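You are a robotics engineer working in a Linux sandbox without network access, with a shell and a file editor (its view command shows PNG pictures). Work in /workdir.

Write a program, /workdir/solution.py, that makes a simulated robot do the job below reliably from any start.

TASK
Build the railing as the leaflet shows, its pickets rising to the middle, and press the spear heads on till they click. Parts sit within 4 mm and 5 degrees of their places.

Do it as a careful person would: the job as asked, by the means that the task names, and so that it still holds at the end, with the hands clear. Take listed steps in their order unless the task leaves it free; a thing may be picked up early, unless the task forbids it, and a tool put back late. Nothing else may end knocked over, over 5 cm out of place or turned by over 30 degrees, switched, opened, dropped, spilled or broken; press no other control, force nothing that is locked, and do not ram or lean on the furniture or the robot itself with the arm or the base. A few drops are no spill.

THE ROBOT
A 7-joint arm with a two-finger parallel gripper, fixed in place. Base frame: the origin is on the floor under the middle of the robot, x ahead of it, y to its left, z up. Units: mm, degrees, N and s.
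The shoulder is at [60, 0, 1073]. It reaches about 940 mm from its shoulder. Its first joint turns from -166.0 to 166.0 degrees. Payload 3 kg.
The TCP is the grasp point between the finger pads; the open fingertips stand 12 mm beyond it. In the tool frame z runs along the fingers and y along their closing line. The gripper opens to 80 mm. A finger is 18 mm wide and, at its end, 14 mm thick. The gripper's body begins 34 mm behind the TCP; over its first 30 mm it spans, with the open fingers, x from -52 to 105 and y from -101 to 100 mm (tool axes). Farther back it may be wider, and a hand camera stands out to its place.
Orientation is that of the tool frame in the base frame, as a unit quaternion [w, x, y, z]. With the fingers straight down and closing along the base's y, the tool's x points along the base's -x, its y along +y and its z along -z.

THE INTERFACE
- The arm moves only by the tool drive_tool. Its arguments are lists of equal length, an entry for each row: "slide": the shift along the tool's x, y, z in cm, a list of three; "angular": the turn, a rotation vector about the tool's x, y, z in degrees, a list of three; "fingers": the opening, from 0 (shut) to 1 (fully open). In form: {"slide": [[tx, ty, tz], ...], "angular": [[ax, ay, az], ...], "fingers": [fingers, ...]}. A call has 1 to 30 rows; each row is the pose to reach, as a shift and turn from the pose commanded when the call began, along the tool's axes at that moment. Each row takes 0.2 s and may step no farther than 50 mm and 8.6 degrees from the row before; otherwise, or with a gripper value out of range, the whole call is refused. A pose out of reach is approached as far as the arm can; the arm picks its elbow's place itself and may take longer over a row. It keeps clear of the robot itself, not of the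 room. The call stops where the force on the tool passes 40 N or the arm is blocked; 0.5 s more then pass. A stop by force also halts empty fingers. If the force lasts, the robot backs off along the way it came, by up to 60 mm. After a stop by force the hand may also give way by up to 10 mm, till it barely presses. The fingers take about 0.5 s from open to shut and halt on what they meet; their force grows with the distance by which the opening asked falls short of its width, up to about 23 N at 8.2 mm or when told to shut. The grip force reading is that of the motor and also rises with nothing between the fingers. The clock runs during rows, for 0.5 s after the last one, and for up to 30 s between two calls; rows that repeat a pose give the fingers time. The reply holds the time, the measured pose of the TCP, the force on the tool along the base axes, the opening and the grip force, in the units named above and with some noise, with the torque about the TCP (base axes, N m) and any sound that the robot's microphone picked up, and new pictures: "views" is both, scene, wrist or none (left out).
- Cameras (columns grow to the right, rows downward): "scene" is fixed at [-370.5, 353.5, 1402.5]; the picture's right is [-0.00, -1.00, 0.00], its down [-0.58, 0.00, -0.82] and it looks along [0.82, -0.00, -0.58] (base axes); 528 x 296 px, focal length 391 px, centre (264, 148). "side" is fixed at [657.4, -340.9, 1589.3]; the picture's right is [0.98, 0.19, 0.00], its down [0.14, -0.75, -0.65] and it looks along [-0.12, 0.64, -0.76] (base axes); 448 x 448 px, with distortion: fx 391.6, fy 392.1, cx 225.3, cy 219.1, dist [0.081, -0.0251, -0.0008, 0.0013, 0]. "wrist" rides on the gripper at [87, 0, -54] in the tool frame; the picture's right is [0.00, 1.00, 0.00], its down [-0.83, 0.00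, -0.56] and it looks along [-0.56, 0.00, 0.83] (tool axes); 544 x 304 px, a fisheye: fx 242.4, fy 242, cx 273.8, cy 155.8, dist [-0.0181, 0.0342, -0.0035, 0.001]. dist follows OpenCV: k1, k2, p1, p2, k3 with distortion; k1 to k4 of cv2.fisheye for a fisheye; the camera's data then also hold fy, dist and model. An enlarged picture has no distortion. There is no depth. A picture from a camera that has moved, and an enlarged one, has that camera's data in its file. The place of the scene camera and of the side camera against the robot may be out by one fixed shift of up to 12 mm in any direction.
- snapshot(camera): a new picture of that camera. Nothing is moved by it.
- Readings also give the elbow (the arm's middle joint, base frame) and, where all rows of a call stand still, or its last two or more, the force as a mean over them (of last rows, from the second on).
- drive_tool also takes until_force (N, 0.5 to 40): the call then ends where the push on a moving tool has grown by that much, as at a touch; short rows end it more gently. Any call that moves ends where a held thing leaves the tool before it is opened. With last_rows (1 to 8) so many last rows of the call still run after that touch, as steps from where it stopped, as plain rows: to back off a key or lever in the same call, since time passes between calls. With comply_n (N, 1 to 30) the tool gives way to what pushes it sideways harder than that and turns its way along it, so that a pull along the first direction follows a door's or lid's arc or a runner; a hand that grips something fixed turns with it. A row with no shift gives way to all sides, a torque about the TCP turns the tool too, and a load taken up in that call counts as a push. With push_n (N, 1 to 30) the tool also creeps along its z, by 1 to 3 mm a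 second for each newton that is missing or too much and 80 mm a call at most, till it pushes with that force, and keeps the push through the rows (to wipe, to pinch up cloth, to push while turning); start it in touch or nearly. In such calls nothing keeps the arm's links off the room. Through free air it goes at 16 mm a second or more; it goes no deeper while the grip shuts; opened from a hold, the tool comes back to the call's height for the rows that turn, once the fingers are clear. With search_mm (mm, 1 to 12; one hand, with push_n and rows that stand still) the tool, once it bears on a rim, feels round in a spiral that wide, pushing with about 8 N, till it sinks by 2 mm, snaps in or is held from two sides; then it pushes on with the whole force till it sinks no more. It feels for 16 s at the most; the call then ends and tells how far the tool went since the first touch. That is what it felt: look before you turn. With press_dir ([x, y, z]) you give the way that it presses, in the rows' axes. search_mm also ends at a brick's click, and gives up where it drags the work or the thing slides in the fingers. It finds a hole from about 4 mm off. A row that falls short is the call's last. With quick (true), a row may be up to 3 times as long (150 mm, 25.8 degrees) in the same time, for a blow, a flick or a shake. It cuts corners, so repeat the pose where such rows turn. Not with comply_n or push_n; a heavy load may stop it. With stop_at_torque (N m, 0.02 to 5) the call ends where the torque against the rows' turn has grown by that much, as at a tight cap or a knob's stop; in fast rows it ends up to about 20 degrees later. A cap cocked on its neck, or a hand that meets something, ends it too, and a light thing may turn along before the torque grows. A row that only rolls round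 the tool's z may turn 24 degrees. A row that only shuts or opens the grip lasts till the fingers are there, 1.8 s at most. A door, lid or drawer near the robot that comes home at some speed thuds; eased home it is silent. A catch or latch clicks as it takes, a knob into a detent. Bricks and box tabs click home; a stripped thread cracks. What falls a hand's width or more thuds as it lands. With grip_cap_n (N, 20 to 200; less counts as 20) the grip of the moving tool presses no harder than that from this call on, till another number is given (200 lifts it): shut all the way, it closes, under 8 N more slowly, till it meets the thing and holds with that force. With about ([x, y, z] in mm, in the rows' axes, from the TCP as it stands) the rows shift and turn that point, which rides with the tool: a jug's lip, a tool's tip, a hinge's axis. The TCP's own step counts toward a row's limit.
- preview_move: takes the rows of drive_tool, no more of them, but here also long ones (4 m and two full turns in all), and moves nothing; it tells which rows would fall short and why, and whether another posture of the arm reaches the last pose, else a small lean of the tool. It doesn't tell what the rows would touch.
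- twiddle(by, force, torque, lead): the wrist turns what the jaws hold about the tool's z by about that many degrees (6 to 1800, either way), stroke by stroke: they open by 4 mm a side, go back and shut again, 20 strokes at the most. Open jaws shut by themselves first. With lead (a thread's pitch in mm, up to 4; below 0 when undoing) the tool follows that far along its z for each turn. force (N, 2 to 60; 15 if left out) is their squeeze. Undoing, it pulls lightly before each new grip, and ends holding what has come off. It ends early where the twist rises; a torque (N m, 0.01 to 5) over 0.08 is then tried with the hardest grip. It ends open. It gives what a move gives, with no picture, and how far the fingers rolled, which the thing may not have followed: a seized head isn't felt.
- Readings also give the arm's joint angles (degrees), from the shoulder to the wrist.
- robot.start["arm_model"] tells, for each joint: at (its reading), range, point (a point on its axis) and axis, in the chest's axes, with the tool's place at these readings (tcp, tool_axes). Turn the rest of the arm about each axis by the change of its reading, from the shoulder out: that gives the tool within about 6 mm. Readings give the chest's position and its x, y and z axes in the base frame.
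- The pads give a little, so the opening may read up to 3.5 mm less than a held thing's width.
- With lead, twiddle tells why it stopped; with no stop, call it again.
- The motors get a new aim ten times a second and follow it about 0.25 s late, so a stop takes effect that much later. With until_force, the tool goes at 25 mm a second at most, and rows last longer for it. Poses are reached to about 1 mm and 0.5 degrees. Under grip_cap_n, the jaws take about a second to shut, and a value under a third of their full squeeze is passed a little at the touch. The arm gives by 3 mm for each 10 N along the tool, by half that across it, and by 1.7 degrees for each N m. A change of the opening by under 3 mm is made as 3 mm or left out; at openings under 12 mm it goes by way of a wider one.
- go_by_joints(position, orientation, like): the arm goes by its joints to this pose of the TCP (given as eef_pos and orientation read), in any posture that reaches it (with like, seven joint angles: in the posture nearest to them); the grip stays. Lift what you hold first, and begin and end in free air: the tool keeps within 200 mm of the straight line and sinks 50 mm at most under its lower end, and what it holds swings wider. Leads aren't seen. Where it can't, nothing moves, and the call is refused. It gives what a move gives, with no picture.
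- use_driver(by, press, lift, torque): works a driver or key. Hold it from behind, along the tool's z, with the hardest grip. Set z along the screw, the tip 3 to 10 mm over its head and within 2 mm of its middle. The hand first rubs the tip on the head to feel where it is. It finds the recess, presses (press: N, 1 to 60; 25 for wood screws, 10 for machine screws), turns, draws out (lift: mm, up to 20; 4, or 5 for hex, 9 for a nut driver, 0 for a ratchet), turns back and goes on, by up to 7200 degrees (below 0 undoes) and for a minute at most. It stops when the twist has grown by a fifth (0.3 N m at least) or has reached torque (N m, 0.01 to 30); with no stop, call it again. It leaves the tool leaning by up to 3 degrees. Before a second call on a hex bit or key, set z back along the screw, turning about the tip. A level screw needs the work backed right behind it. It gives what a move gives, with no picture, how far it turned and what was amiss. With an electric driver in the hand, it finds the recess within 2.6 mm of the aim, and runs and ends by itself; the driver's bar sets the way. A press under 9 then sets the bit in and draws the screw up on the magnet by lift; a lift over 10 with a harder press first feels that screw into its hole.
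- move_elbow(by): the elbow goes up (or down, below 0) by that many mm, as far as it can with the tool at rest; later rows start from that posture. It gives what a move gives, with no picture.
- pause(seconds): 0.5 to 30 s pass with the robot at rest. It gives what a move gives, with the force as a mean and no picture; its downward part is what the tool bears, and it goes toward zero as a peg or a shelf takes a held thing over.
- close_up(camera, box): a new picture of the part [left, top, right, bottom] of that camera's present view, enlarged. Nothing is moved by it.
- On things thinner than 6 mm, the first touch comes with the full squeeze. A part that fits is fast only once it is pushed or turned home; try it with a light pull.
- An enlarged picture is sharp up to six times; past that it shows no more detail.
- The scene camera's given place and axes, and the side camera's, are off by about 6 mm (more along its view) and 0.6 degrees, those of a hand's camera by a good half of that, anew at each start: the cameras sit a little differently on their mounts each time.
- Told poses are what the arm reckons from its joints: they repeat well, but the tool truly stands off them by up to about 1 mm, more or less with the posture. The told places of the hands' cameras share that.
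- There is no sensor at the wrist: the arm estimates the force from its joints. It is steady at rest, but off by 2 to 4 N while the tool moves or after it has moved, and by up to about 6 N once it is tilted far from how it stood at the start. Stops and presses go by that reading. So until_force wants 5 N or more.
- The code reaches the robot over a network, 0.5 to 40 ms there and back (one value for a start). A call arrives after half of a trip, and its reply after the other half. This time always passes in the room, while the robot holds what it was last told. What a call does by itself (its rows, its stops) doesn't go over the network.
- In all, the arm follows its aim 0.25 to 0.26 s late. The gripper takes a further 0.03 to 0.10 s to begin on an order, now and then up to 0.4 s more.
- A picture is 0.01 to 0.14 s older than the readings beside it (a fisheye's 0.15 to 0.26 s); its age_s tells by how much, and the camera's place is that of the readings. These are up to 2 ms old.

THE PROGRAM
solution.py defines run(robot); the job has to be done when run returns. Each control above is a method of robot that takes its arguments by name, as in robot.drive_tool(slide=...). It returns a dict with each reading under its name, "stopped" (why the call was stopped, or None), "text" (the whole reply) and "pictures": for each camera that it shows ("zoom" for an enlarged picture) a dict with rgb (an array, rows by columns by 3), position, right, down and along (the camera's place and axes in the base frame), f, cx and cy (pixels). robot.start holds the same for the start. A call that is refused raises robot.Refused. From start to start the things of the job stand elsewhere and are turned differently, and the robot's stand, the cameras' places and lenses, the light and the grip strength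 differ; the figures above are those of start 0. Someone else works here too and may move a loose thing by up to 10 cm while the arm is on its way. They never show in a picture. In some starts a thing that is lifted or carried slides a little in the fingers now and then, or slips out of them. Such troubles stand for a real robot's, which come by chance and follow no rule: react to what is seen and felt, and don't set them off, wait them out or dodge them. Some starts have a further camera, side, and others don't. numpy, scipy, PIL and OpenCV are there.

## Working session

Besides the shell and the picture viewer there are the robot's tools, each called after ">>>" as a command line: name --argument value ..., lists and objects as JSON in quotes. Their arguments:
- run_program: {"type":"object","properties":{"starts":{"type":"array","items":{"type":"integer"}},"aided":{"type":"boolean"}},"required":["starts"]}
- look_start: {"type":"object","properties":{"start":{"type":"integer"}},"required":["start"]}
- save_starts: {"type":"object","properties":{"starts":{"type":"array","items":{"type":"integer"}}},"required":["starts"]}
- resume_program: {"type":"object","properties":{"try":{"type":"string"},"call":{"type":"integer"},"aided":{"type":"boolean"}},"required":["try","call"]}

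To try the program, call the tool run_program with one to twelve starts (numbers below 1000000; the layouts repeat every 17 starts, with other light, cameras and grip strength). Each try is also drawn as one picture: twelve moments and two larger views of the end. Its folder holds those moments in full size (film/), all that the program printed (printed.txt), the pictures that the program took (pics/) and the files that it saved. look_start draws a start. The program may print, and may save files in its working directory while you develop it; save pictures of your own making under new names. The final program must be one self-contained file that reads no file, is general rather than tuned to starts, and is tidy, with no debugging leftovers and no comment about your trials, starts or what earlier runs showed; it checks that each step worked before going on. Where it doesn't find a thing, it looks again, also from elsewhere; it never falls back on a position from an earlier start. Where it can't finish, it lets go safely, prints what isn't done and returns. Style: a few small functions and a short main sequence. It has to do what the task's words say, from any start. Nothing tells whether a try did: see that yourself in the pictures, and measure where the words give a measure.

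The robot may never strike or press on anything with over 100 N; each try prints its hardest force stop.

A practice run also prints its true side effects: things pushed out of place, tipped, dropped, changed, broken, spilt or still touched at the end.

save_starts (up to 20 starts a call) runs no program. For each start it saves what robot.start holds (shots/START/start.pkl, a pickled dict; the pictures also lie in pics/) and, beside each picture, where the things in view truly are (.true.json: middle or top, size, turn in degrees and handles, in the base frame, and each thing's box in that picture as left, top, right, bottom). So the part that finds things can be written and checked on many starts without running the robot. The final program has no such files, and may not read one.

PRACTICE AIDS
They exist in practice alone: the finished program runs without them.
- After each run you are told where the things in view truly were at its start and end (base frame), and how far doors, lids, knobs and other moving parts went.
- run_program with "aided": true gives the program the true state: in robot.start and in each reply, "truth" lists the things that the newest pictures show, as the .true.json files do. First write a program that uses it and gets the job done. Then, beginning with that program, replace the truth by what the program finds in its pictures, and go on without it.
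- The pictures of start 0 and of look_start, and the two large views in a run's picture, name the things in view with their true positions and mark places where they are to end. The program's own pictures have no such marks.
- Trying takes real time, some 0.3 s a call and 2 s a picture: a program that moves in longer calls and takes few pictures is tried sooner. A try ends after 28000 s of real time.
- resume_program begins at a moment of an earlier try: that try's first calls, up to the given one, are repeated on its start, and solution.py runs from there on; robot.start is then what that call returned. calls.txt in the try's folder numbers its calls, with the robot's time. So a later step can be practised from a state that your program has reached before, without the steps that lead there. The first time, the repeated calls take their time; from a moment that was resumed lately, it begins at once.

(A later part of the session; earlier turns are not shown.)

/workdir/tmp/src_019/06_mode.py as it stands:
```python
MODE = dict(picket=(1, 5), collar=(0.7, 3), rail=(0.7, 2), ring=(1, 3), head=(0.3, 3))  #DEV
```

```bash
cd /workdir; for s in 63 83 84; do python tools/digest.py runs/022_start$s | grep -vE "groove|  base|held collar|sits|thud|again" | cut -c1-150 ; done
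```

```text
== runs/022_start63
10 call 32 things {} z 739.53 cpu 71.13
10 transfer collar grip 24 1.24 0.43 tops 65.56 65 halt [292.59 511.78 764.53]
23 call 113 INJECT medium picket lift [366.45 623.7  884.62] from [366.48 623.97 744.77]
23 call 114 TROUBLE a medium picket was dropped for a test
32 call 143 things {} z 739.76 cpu 144.52
61   locate channel rail 0.54 [-2.74  0.39 -0.03 -0.   -0.02 -0.11] TRUE [ 1.7  1.  -0.3] tilt 0
61 call 305 INJECT channel rail carry [467.68 349.97 958.85] from [461.66 340.99 753.85]
61 call 306 TROUBLE a channel rail was dropped for a test
70 call 334   found channel rail 0.63 True [459.94 353.64 759.29] 0.26 TRUE [-0.1  1.6  0.3] tilt 0
70 call 334 things {} z 740.23 cpu 273.57
71   locate channel rail 0.49 [-0.57  0.36  0.04 -0.   -0.01 -0.01] TRUE [0.4 1.1 0.3] tilt 0
76 call 369 INJECT ring lift [727.1  268.84 826.41] from [727.1  268.84 773.21]
76 call 370 TROUBLE a ring was dropped for a test
85 call 398   found ring 0.8 True [727.36 270.39 773.94] 90.03 TRUE [ 1.4  2.4 -0.1] tilt 90
85 call 398 things {} z 740.29 cpu 320.08
87   held ring 0.92 [-1.17  0.13  2.54 -0.05 -0.    0.03] TRUE [0.9 0.2 1.9] tilt 90
91   locate ring 0.91 [-6.25  0.   -1.39 -0.   -0.12  0.  ] TRUE [ 4.2 -3.  -0.8] tilt 90
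93   held ring 0.75 [ 9.36 -0.05  6.39  0.03  0.   -0.03] TRUE [-0.7  2.7  8.4] tilt 90
94   held ring 0.8 [-5.46  0.03 -5.46  0.02 -0.   -0.02] TRUE [0.1 1.5 2.8] tilt 90
100   held ring 0.9 [-1.94 -0.2   2.99  0.05 -0.   -0.04] TRUE [1.  0.9 2.6] tilt 91
105   held ring 0.92 [-1.59 -0.1   2.84  0.05 -0.   -0.03] TRUE [1.6 0.6 2.3] tilt 89
126 transfer spear head grip 11 0.11 3.21 tops 65 65 halt [607.96 161.05 748.27]
133 transfer spear head grip 33 1.26 4.17 tops 65 65 halt [260.06 508.95 748.27]
134   locate spear head 0.96 [  0.79   0.39  55.03 177.02   0.01  -3.12]
134 transfer spear head grip 32 1.25 4.15 tops 65 65 halt [607.96 161.05 748.27]
143 call 723 end 1218.5 421.68
== runs/022_start83
10 call 32 things {} z 738.55 cpu 83.44
15 call 67 INJECT short picket carry [ 692.87  319.81 1086.56] from [662.3  385.31 743.67]
15 call 68 TROUBLE a short picket was dropped for a test
24 call 97   found short picket 0.82 False [810.06 318.64 743.54] 90.01 TRUE [-1.9  0.6 -1.5] tilt 90
24 call 97 things {} z 738.53 cpu 164.0
27 call 106   found close short picket [0.81 0.78 0.78 0.81 0.43 0.46 0.18 0.17] [810.11 318.74 744.71] 90.18 TRUE [-1.9  0.7 -0.3] tilt 90
27 call 106   tips [np.float64(0.7664572397867838), np.float64(0.544037099984976)]
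35 transfer short picket grip 12 2.19 7.13 tops 75 65 halt [ 630.35 -521.79  743.57]
49 call 239 INJECT collar carry [562.08 263.09 889.87] from [484.9  329.75 764.45]
49 call 240 TROUBLE a collar was dropped for a test
58 call 269   found collar 0.71 True [562.05 264.58 764.49] 0.26 TRUE [-1.9  0.6 -0.5] tilt 0
58 call 269 things {} z 738.54 cpu 279.39
79 call 384 INJECT ring carry [ 702.98 -128.1   918.88] from [ 669.59 -346.55  772.21]
79 call 385 TROUBLE a ring was dropped for a test
88 call 413   found ring 0.75 True [ 700.94 -126.49  771.76] 90.01 TRUE [-2.1  1.5 -0.2] tilt 90
88 call 413 things {} z 738.61 cpu 366.45
119 call 584 INJECT spear head carry [ 639.99 -128.44 1029.59] from [ 580.5  -299.69  747.31]
119 call 585 TROUBLE a spear head was dropped for a test
128 call 613   found spear head 0.7 False [ 649.81 -141.22  936.79] 37.43 TRUE [-1.2  0.8 -1.2] tilt 37
128 call 613 things {} z 738.6 cpu 458.75
131 call 622   found close spear head [0.85 0.4  0.83 0.36 0.21 0.2  0.29 0.28 0.26 0.34 0.24 0.26 0.15 0.13 0.22 0.36 0.24 0.24] [ 650.03 -140.88  93
131 transfer spear head grip 11 1.83 0.09 tops 65 65 halt [ 491.35 -471.79  747.  ]
133   held spear head 0.82 [ 0.28  0.03 -0.23 -0.02 -4.25  0.01] TRUE [-1.4  1.5 -0.3] tilt 93
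147 transfer spear head grip 11 0.15 3.26 tops 65 65 halt [ 495.35 -367.8   747.  ]
156 call 768 end 1383.2 527.47
== runs/022_start84
10 call 32 things {} z 738.86 cpu 71.08
11 call 45 INJECT short picket carry [ 717.51  269.34 1018.34] from [742.55 333.57 743.99]
11 call 46 TROUBLE a short picket was dropped for a test
20 call 75   found short picket 0.91 False [783.62 181.2  744.1 ] 89.99 TRUE [ 0.6  0.2 -0.9] tilt 90
20 call 75 things {} z 738.86 cpu 144.04
23 call 84   found close short picket [0.88 0.77 0.88 0.77 0.3  0.35 0.26 0.31] [783.61 180.83 744.45] 89.9 TRUE [ 0.6 -0.2 -0.5] tilt 90
23 call 84   tips [np.float64(0.8687226035378196), np.float64(0.41677164350237167)]
47 call 224 INJECT collar lift [583.69 392.18 820.13] from [583.69 392.18 764.73]
47 call 225 TROUBLE a collar was dropped for a test
56 call 254   found collar 0.74 True [583.25 392.53 764.83] 0.26 TRUE [ 0.3  0.5 -0.2] tilt 0
56 call 254 things {} z 739.31 cpu 245.24
77 call 368 INJECT ring lift [ 662.71 -251.16  829.04] from [ 662.71 -251.16  772.42]
77 call 369 TROUBLE a ring was dropped for a test
86 call 397   found ring 0.52 False [451.3  129.65 764.72] 90.0
86 call 397 things {} z 739.22 cpu 351.73
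89 call 409   found close ring [0.25 0.24 0.56 0.26 0.42 0.22 0.19 0.32 0.24] [512.23 170.13 820.66] 130.39
95   locate ring 0.03 [-0.08 -0.33 -0.31  0.34 -0.69  0.65]
96   locate ring 0.0 [ 0.17  0.62  0.55  0.   -0.    0.  ]
97   locate ring 0.46 [-8.94  1.42  6.16 -2.2   4.41 -4.19]
98   locate ring 0.05 [-0.3  -0.06  0.07  0.25 -0.63  0.58]
99   locate ring 0.17 [-6.01 -6.98 -5.06  1.55 -3.94  3.6 ]
100   locate ring 0.0 [ 0.2   0.01 -0.09 -0.25  0.63 -0.57]
101   locate ring 0.52 [-2.98  0.24  1.55  0.2  -0.51  0.46]
102   locate ring 0.04 [ 0.14  0.49  0.47  0.54 -1.4   1.27]
103   locate ring 0.01 [ 0.81  0.14 -0.21 -0.02  0.06 -0.06]
104   locate ring 0.34 [-6.45 -0.84  1.87 -1.17  3.01 -2.75]
105   locate ring 0.01 [ 0.08  0.19  0.16  0.04 -0.09  0.09]
105 call 475 TROUBLE a ring is not where it was
114 call 503   found ring 0.49 False [ 609.96 -245.78  745.13] 0.26 TRUE [-1.   0.2 -0.9] tilt 180
114 call 503 things {} z 739.16 cpu 439.24
117 call 512   found close ring [0.61 0.61 0.18 0.37] [ 610.82 -247.36  746.06] 1.19 TRUE [-0.2 -1.4  0.1] tilt 180
117 transfer ring grip 2 0.64 3.25 tops 65 65 halt [507.72 351.87 764.66]
118   locate ring 0.49 [ 0.43  0.01  0.64 -0.   -3.27 -0.  ] TRUE [ 0.4  0.3 -1.5] tilt 90
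119   held ring 0.23 [ 4.27  0.03 -0.11 -0.   -0.    0.01] TRUE [ 9.9 -0.6  1.4] tilt 90
119 call 525 TROUBLE a ring has shifted in the fingers
119 call 525 PUT BACK
128 call 561   found ring 0.56 False [ 738.99 -342.12  754.2 ] 162.88 TRUE [-0.  -0.1  0.2] tilt 20
128 call 561 things {} z 739.16 cpu 545.14
131 call 570   found close ring [0.65 0.65 0.27 0.28] [ 738.47 -342.66  754.36] 18.63 TRUE [-0.5 -0.7  0.4] tilt 20
131 transfer ring grip 1 0.64 3.25 tops 65 65 halt [507.72 351.87 764.66]
132   locate ring 0.49 [ 0.33  0.    0.7  -0.   -3.67 -0.  ] TRUE [ 0.4 -0.2 -1.4] tilt 90
133   held ring 0.5 [-1.93  0.05  2.12 -0.   -0.01  0.05] TRUE [-1.  -0.7  0.8] tilt 90
136   held ring 0.91 [-1.3   0.08  2.3  -0.02 -0.    0.01] TRUE [ 0.4 -1.8  1.6] tilt 90
139 transfer ring grip 12 0.83 3.52 tops 65 65 halt [507.72 551.87 764.59]
147 transfer ring grip 12 0.84 3.2 tops 65 65 halt [ 532.72 -298.13  764.5 ]
149   held ring 0.8 [ 2.73 -0.01 -0.96  0.04 -0.06 -0.02] TRUE [ 0.5 -0.6 -1.7] tilt 91
151   locate ring 0.92 [-4.01  0.05  0.27  0.    0.04 -0.  ] TRUE [-0.3 -0.9 -1.4] tilt 90
153   held ring 0.85 [-1.41  0.04  2.68  0.   -0.   -0.01] TRUE [ 0.6 -1.4  0.9] tilt 90
163 call 752 INJECT spear head lift [ 522.5  -473.88  800.87] from [ 543.18 -494.21  747.45]
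163 call 753 TROUBLE a spear head was dropped for a test
172 call 781   found spear head 0.67 False [ 521.25 -473.17  748.92] 89.09
172 call 781 things {} z 739.04 cpu 732.83
175 call 790   found close spear head [0.86 0.39 0.86 0.3  0.3  0.86 0.33 0.5 ] [ 521.63 -473.53  748.9 ] 89.14
176 call 800 TROUBLE a spear head slipped out of the fingers
185 call 827   found spear head 0.68 False [ 526.58 -485.01  748.92] 88.69
185 call 827 things {} z 739.04 cpu 773.43
188 call 837   found close spear head [0.84 0.37 0.84 0.3  0.46 0.5  0.36 0.45 0.34 0.35 0.24 0.3  0.24 0.2 ] [ 527.41 -483.39  748.88] 89.14
210 call 977 end 1864.5 815.81
```

```bash
cd /workdir && ls && wc -l src/*.py && cat src/06_mode.py && cat tools/build.sh && ls runs | tail -20
```

```text
exp
pics
runs
shots
solution.py
src
start0
tmp
tools
   64 src/00_head.py
   34 src/05_dev.py
    1 src/06_mode.py
   91 src/10_shape.py
   74 src/20_parts.py
   83 src/25_hand.py
  330 src/30_vision.py
  230 src/35_table.py
   81 src/40_chain.py
  183 src/45_plan.py
   87 src/50_arm.py
   17 src/55_survey.py
  439 src/60_work.py
   18 src/70_dev.py
 1732 total
MODE = dict(picket=(0.8, 5), collar=(0.7, 3), rail=(0.25, 2), ring=(0.8, 3), head=(0.4, 3))  #DEV
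# build.sh [final]
cd /workdir
if [ "$1" = final ]; then cat src/*.py | grep -v '#DEV$' > solution.py; else cat src/*.py > solution.py; fi
python -c "import ast;ast.parse(open('/workdir/solution.py').read())"; python -m pyflakes solution.py 2>/dev/null; wc -l solution.py
019_start73
019_start75
019_start76
020_start78
020_start79
020_start81
020_start82
020_start89
020_start90
020_start91
020_start97
021_start82
022_start55
022_start62
022_start63
022_start73
022_start75
022_start83
022_start84
022_start99
```

```bash
cd /workdir && cat src/60_work.py
```

```text
# ---------------------------------------------------------------- the arm among the things

class Trouble(Exception):
    """A step did not work out."""


class Work:
    """The arm at its table, what is known of the things there, and the one that it holds."""

    def __init__(self, robot):
        self.arm, self.table, self.base, self.things = Arm(robot), None, None, []
        self.held, self.hold, self.width = None, None, 0.0        # hold is the tool's pose in the held thing's axes
        self.origin = None        # the lane by which it was taken
        self.poles = [picture["position"] for name, picture in robot.start["pictures"].items() if name != "wrist"]
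        ARMS.append(self)  #DEV

    def others(self, thing=None):
        return [other for other in self.things if other not in (thing, self.held)]

    def loose(self, kind):
        return [thing for thing in self.things if thing.kind is kind and not thing.place]

    def built(self):
        return [thing for thing in self.things if thing.place]

    def room(self, things=None):
        return Room(self.arm.chain, self.table, self.others() if things is None else things, self.poles)

    def lose(self, thing, how):
        self.things.remove(thing)
        self.held = None if thing is self.held else self.held
        raise Trouble(f"a {thing.kind.name} {how}")

    def check_grip(self):
        if self.held and self.arm.gap < self.width / 2:
            self.lose(self.held, "slipped out of the fingers")

    def go(self, q):
        """Takes the arm to a posture: straight up till it is clear, then by a free way."""
        arm, room, opening = self.arm, self.room(), round(self.arm.gap)
        held = (self.held.kind.shape, inverse(self.hold)) if self.held else None
        up = room.lift(arm.T, opening, 13, held)
        if up > 0:
            arm.move(shift(z=up + 1) @ arm.T, step=12, until_force=15)
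        way = room.route(arm.q, q, opening, held)
        if way is None:
            raise Trouble("there is no free way for the arm")
        for posture in way:
            if posture is way[-1]: inject(self, q=posture)  #DEV
            arrived = arm.swing(posture)
            self.check_grip()
            if not arrived:
                raise Trouble("the arm was stopped on its way")

    def views_of(self, things, from_here=True):
        """Yields views of some things: from where the arm stands, then from other sides."""
        corners = np.vstack([thing.corners for thing in things])
        if from_here:
            yield self.arm.look(surround(corners, 14))
        points = np.vstack([carry(T, shape.points[::1 + len(shape.points) // 60]) for shape, T in things])
        for q in viewpoints(self.room(), points, self.others()):
            self.go(q)
            yield self.arm.look(surround(corners, 25))

    def base_in(self, views):
        """The pose of the bottom rail as the views show it, or None."""
        base = self.base
        T, support = fit(views, BASE, base.T, base.T, (1.5, 1.5, 0.5, 0.03, 0.03, 0.4), [thing for thing in self.things if thing is not base])
        log('  base', support, apart(base.T, T))  #DEV
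        return T if support > SEEN else None

    def move_base(self, T):
        """Notes a new pose of the bottom rail, and so of all that is built on it."""
        self.base.T, self.table.centre[2] = T, T[2, 3]
        for thing in self.built():
            thing.T = thing.place.T


def surround(points, margin):
    """The points, and more that lie so far from them."""
    return np.vstack([points + margin * way for way in (*np.eye(3), *-np.eye(3))])


# ---------------------------------------------------------------- looking over the table

def get_bearings(work):
    """Looks the table over from above, sets the camera right by the finger pads and the bottom rail, and takes stock."""
    arm = work.arm
    arm.move(shift(z=arm.chain.shoulder[2] + 150 - arm.T[2, 3]) @ arm.T, opening=80)
    for turn in (0, 9, -9):
        views, pad_views = [arm.look() for q in lookouts(arm, turn) if arm.swing(q)], []
        for opening in (30, 80):
            arm.fingers(opening)
            pad_views.append(arm.look(carry(arm.T, box(-25, 25, -opening / 2 - 25, opening / 2 + 25, -15, 20))))
        found = first_sight(views, pad_views, work_point(arm))
        if found:
            arm.lens, work.table, work.base = found
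            arm.table_tint, work.things = work.table.tint, [work.base]
            take_stock(views, work.table, work.things, fallen=False)
            note_things(work)  #DEV
            return
    raise Trouble("the bottom rail was not found")


def survey(work, turn, places):
    """Looks the table over again: forgets what is no longer where it was, and finds what is missing, also in the places."""
    views, base = [], work.base
    work.go(work.arm.q)
    work.arm.fingers(80)
    for q in lookouts(work.arm, turn):
        work.go(q)
        views.append(work.arm.look())
    for thing in work.others(base):
        if not thing.place and measure(views, thing.kind, thing.T, work.others(thing), 2)[1] < least_support(thing.kind):
            work.things.remove(thing)
    if work.base_in(views) is None:
        for found in find(views, work.table, BASE, [thing for thing in work.others(base) if not thing.place], 1, fallen=False):
            work.move_base(min(found.T @ BASE.turns, key=lambda T: length(apart(base.T, T)[3:])))
    for thing in [Thing(place.kind, place.T, place) for place in places]:
        if missing(thing.kind, work.things) and sits(work, thing, views, base.T):
            work.things.append(thing)
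            if amiss(work, [thing], False):
                work.things.remove(thing)
    take_stock(views, work.table, work.things, fallen=True)
    note_things(work)  #DEV


def examine(work, thing):
    """Measures a fallen thing in close views from several sides, and forgets it if they do not show it."""
    kind, others, views = thing.kind, work.others(thing), list(work.views_of([thing], from_here=False))
    thing.doubtful = False
    if not views:
        return
    below = np.array([*thing.middle[:2], work.table.centre[2]])
    fits = refits(views, kind, thing.T, others) + askew(views, work.table, kind, others, 1, below, kind.shape.radius + 80)
    thing.T, support = max(fits, key=lambda entry: entry[1])
    log('  found close', kind.name, np.array([support for _, support in fits]), thing.middle, np.degrees(np.arccos(thing.T[2, 2] * .99999)), truly(kind, thing.T))  #DEV
    if support < (SEEN if kind is CHANNEL else SEEN + 0.12):
        work.things.remove(thing)
    elif kind in PICKETS:
        ends = thing.T, thing.T @ shift(z=kind.shape.high[2]) @ FLIPPED
        log('  tips', [tip_shown(views, kind, T, others) for T in ends])  #DEV
        thing.T = max(ends, key=lambda T: tip_shown(views, kind, T, others))


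def locate(work, thing):
    """Measures a resting thing closely; tells whether it lay as it was thought to."""
    kind, was = thing.kind, thing.T
    either_way = kind is SPEAR and was[2, 2] < 0.5
    sliding = either_way or kind in (CHANNEL, FLAT)
    for count, view in enumerate(work.views_of([thing])):
        fits = [measure([view], kind, T, work.others(thing), 8, sliding) for T in both_ways(kind, was)[:1 + either_way]]
        T, support = max(fits, key=lambda entry: entry[1])
        log('  locate', kind.name, support, apart(was, T), truly(kind, T))  #DEV
        if support > SEEN:
            thing.T = min(T @ kind.turns, key=lambda T: length(apart(was, T)[3:]))
            return count == 0 and alike(was, thing.T)
    work.lose(thing, "is not where it was")


def alike(A, B):
    off = apart(A, B)
    return length(off[:3]) < 4 and length(off[3:]) < 4


def sits(work, thing, views, base):
    """Whether the views show a part in its place on the bottom rail, which they show at base."""
    goal, middle = base @ thing.place.own, thing.kind.shape.middle
    T, support = fit(views, thing.kind, goal, level(goal, thing.kind), (2, 2, 2, 2, 2, 2), work.others(thing), 2.5)
    log('  sits', thing.kind.name, support, apart(goal, T), truly(thing.kind, T))  #DEV
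    return support > (0.25 if thing.kind is RING else SEEN) and length(carry(T, middle) - carry(goal, middle)) < 3.5


def amiss(work, things, from_here):
    """Those of some parts of the railing that no view shows in their places."""
    for view in work.views_of(things, from_here):
        base = work.base_in([view])
        things = [thing for thing in things if not sits(work, thing, [view], work.base.T if base is None else base)]
        if not things:
            break
    return things


# ---------------------------------------------------------------- taking and leaving things

def take(work, thing, lane):
    """Comes down the lane on a thing, grips it and lifts it."""
    arm, grip = work.arm, lane.grip
    tool = thing.T @ lane.hold
    tool = shift(z=work.room(work.others(thing)).lift(tool, grip.opening)) @ tool
    above = shift(z=arm.T[2, 3] - tool[2, 3]) @ tool
    arm.move(above, opening=grip.opening, rests=2)
    if not arm.move(tool, until_force=8, step=10) and length(apart(arm.T, tool)[:3]) > 2.5:
        arm.move(above, step=15)
        grip.cost += 0.5
        work.lose(thing, "could not be reached by the fingers")
    arm.fingers(0)
    if not max(grip.width - 4.5, grip.width / 2) < arm.gap < grip.width + 2.5:
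        arm.fingers(grip.opening)
        arm.move(above, step=15)
        grip.cost += 0.5
        work.lose(thing, "was missed by the fingers")
    work.held, work.hold, work.width = thing, inverse(thing.T) @ arm.T, grip.width
    work.origin = lane._replace(place=Place(thing.kind, thing.T), hold=work.hold)
    inject(work, tool=above)  #DEV
    arm.move(shift(z=lane.place.rise + 10) @ arm.T, step=8)
    arm.move(above, step=15)
    work.check_grip()


def aim(work, place):
    """Looks at the held thing over its place: measures how it is held, and where the bottom rail is."""
    arm, thing = work.arm, work.held
    thing.T = arm.T @ inverse(work.hold)
    mouth = carry(place.T, thing.kind.shape.corners) + (0, 0, place.rise)
    view = arm.look(surround(np.vstack([thing.corners, mouth, mouth - (0, 0, 30)]), 25))
    work.check_grip()
    span = np.array([8, 0.3, 8, 0.2, 0.1 if thing.kind is RING else 6, 0.2])
    T, support = search([view], thing.kind, arm.T @ inverse(work.hold), arm.T, span, work.others())
    log('  held', thing.kind.name, support, apart(work.hold, inverse(T) @ arm.T), truly(thing.kind, T))  #DEV
    if support < SEEN:
        raise Trouble(f"a {thing.kind.name} has shifted in the fingers")
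    thing.T, work.hold = T, inverse(T) @ arm.T
    base = work.base_in([view]) if place.base else None
    if base is not None:
        work.move_base(work.base.T @ nudge(apart(work.base.T, base) / 2))
    elif place.base and place.kind in PICKETS and view.holds(view.pixels(place.T, (0, 0, place.rise)), 60):
        raise Trouble("the bottom rail is not where it was")


def centre_on_groove(work, place):
    """Moves a ring that hangs just over the channel rail to the middle of its groove."""
    arm, channel = work.arm, next(thing for thing in work.built() if thing.kind is CHANNEL)
    view = arm.look(surround(carry(place.T, RING.shape.corners), 12))
    work.held.T = arm.T @ inverse(work.hold)
    groove = shifted_by_rims(view, channel.T, [thing for thing in work.things if thing is not channel])
    log('  groove', apart(channel.T, groove)[1], 'ring', apart(groove, work.held.T)[1], 'tilt', work.held.T[2, 2], truly(RING, work.held.T))  #DEV
    arm.move(shift(*-apart(groove, work.held.T)[1] * groove[:3, 1]) @ arm.T, rests=1)


def lower(work, place, aside):
    """Lowers the held thing into its place as far as there is room for the hand; tells whether it went."""
    arm, tool = work.arm, place.T @ work.hold
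    low = work.room().lift(tool, round(work.width) + 11)
    log('  lower', place.kind.name, 'low', low, 'rise', place.rise)  #DEV
    entered = max(low, place.rise - 8)
    arm.move(shift(*aside, place.rise + 6) @ tool, rests=1)
    free = arm.move(shift(*aside, entered) @ tool, step=2, until_force=8)
    if place.kind is SPEAR and place.base:
        arm.sounds = ""
        if free:
            arm.move(shift(z=-8) @ tool, step=2, until_force=22)
        return "snap" in arm.sounds
    if free and entered > low:
        arm.move(shift(z=low) @ tool, step=10, until_force=8)
    if place.kind is RING and place.base:
        centre_on_groove(work, place)
    return not place.base or arm.T[2, 3] - tool[2, 3] < max(low + 3, place.slack)


def let_go(work, lane):
    """Opens the fingers and draws the hand up the lane."""
    arm, thing = work.arm, work.held
    arm.fingers(round(work.width) + 11)
    work.held, thing.T, thing.place = None, lane.place.T, lane.place if lane.place.base else None
    arm.move(shift(z=max(lane.top, arm.T[2, 3] - (thing.T @ work.hold)[2, 3])) @ thing.T @ work.hold, step=20)
    arm.fingers(80)


def leave(work, lane):
    """Brings the held thing by the lane to its place, and lets go of it there."""
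    arm, place = work.arm, lane.place
    for _ in range(3):
        work.go(lane.q)
        aim(work, place)
        if alike(work.hold, lane.hold):
            break
        lane = next(iter(lanes(work.room(), place, [Grip(work.hold, work.width)]).values()), None)
        if lane is None:
            raise Trouble(f"a {place.kind.name} is held so that it cannot be put in its place")
        work.hold = lane.hold
    for aside in [(0, 0)] * 2 + [carry(spin("z", 60 * k), (2.5, 0, 0))[:2] for k in (0, 3, 1, 4, 2, 5)]:
        arm.move(shift(z=place.rise + 12) @ place.T @ work.hold, step=15)
        aim(work, place)
        went = lower(work, place, aside)
        work.check_grip()
        if went:
            return let_go(work, lane)
    raise Trouble(f"a {place.kind.name} does not go into its place")


def put_back(work):
    """Lays the held thing down where it was taken from, however it now sits in the fingers."""
    arm, lane = work.arm, work.origin
    log('PUT BACK')  #DEV
    work.go(lane.q)
    work.hold, tool = lane.hold, lane.place.T @ lane.hold
    arm.move(shift(z=lane.top) @ tool)
    arm.move(tool, step=6, until_force=8)
    let_go(work, lane)
    lane.grip.cost += 0.5


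def transfer(work, thing, onward):
    """Takes a thing with one of the grips that have a lane onward, and leaves it where that lane ends."""
    for _ in range(3):
        picks = ways_to(work, thing, onward)
        if not picks:
            raise Trouble(f"a {thing.kind.name} cannot be gripped where it is")
        lane = min(picks.values(), key=lambda lane: lane.cost + onward[lane.grip].cost)
        log('transfer', thing.kind.name, 'grip', GRIPS[thing.kind].index(lane.grip), lane.cost, onward[lane.grip].cost, 'tops', lane.top, onward[lane.grip].top, 'goal' if onward[lane.grip].place.base else 'halt', onward[lane.grip].place.own[:3, 3])  #DEV
        work.go(lane.q)
        if locate(work, thing):
            break
    take(work, thing, lane)
    work.hold = onward[lane.grip].hold @ inverse(lane.hold) @ work.hold
    leave(work, onward[lane.grip])


def ways_to(work, thing, grips, others=None):
    """The lanes by which a resting thing can be taken with these grips."""
    place = Place(thing.kind, thing.T, 30 if thing.kind in PICKETS else 10)
    return lanes(work.room(work.others(thing) if others is None else others), place, grips)


# ---------------------------------------------------------------- building

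def choose(work, places):
    """A loose part and the lanes that lead it to one of the places, the far ones first, if need be by way of the table."""
    for place in sorted(places, key=lambda place: -length((place.T[:3, 3] - work.arm.chain.shoulder)[:2])):
        grips, parts = GRIPS[place.kind], work.loose(place.kind)
        onward = lanes(work.room(), place, grips[:1] if place.kind is RING else grips) if parts else {}
        for detour in (False, True) if onward else ():
            onward = by_way_of_halts(work.room(), place.kind, grips, onward) if detour else onward
            costs = {thing: lane.cost + onward[grip].cost for thing in parts for grip, lane in
                     sorted(ways_to(work, thing, onward).items(), key=lambda entry: -entry[1].cost - onward[entry[0]].cost)}
            if costs:
                return min(costs, key=costs.get), onward
    raise Trouble(f"no {places[0].kind.name} is in sight and within reach")


def shut_in(work, steps):
    """The loose parts that are in the railing's way, or could not be gripped once it has grown as far as their step."""
    found, built = [], []
    railing = [Thing(place.kind, place.T) for places in steps for place in open_places(work, places)]
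    for places in steps:
        built += [Thing(place.kind, place.T) for place in open_places(work, places)]
        for thing in [thing for kind in dict.fromkeys(place.kind for place in places) for thing in work.loose(kind)]:
            skin = carry(thing.T, thing.kind.shape.skin)
            others = [other for other in work.others(thing) if other.place or other.kind not in PICKETS]
            if (any(shape.gap(carry(inverse(T), skin)).min() < 8 for shape, T in railing)
                    or thing.kind not in PICKETS and not ways_to(work, thing, GRIPS[thing.kind], others + built)):
                found.append(thing)
    return found


def bring_forward(work, thing, steps):
    """Moves a part, if it can be gripped now, to where the finished railing leaves it in reach; tells whether it did."""
    grips = list(ways_to(work, thing, GRIPS[thing.kind]))
    room = work.room(work.others(thing) + [Thing(place.kind, place.T) for places in steps for place in places])
    found = [lane for halt in (halts(room, thing.kind) if grips else ()) for lane in lanes(room, halt, grips).values()]
    if found:
        transfer(work, thing, {lane.grip: lane for lane in sorted(found, key=lambda lane: -lane.cost)})
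    return bool(found)


def open_places(work, places):
    return [place for place in places if not any(thing.place is place for thing in work.things)]


def advance(work, places):
    """Brings one more part towards its place, and checks it there; after the last of a step, checks them all."""
    thing, onward = choose(work, open_places(work, places))
    transfer(work, thing, onward)
    wrong = amiss(work, [thing], True) if thing.place else []
    if not wrong and not open_places(work, places):
        wrong = amiss(work, [thing for thing in work.things if thing.place in places], False)
    if wrong:
        work.lose(wrong[0], "does not sit in its place")


def recover(work, turn, places):
    """Frees the hand, and finds out how everything lies."""
    if work.held:
        put_back(work)
    survey(work, turn, places)
    for thing in [thing for thing in work.things if thing.doubtful]:
        examine(work, thing)


def build(work, steps):
    """Carries out the steps in their order, and goes on after a trouble as long as there are not too many."""
    early, troubles, unsure = shut_in(work, steps), 0, False
    for _ in range(90):
        places = next((places for places in steps if open_places(work, places)), None)
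        if places is None:
            return
        try:
            if unsure:
                recover(work, 9 * (troubles % 3 - 1), open_places(work, places))
                early, unsure = shut_in(work, steps), False
            else:
                early = [thing for thing in early if thing in work.loose(thing.kind) and not bring_forward(work, thing, steps)]
                advance(work, places)
        except Trouble as trouble:
            troubles, unsure = troubles + 1, True
            log('TROUBLE', trouble)  #DEV
            if too_many(work, trouble): raise  #DEV
            if troubles > 15:
                raise
    raise Trouble("the work is not getting on")


def stand_clear(work):
    """Puts back what is still held, and takes the hand well away."""
    try:
        if work.held:
            put_back(work)
        work.go(lookouts(work.arm)[2])
    except (Trouble, work.arm.robot.Refused) as trouble:
        print(f"The hand could not be taken away: {trouble}.")


def run(robot):
    robot = Spy(robot)  #DEV
    work, steps = Work(robot), []
    try:
        get_bearings(work)
        plan_drops(work)  #DEV
        steps = design(work.base)
        build(work, steps)
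        for thing in amiss(work, work.built(), False):
            print(f"Not confirmed: a {thing.kind.name} was not seen in its place at the end.")
    except (Trouble, robot.Refused) as trouble:
        left = [place.kind.name for places in steps for place in open_places(work, places)]
        print(f"Stopped because {trouble}. Not done: {', '.join(left) or 'the railing'}.")
    if work.table:
        stand_clear(work)
    log('end', work.arm.reply['clock'], time.process_time())  #DEV
```

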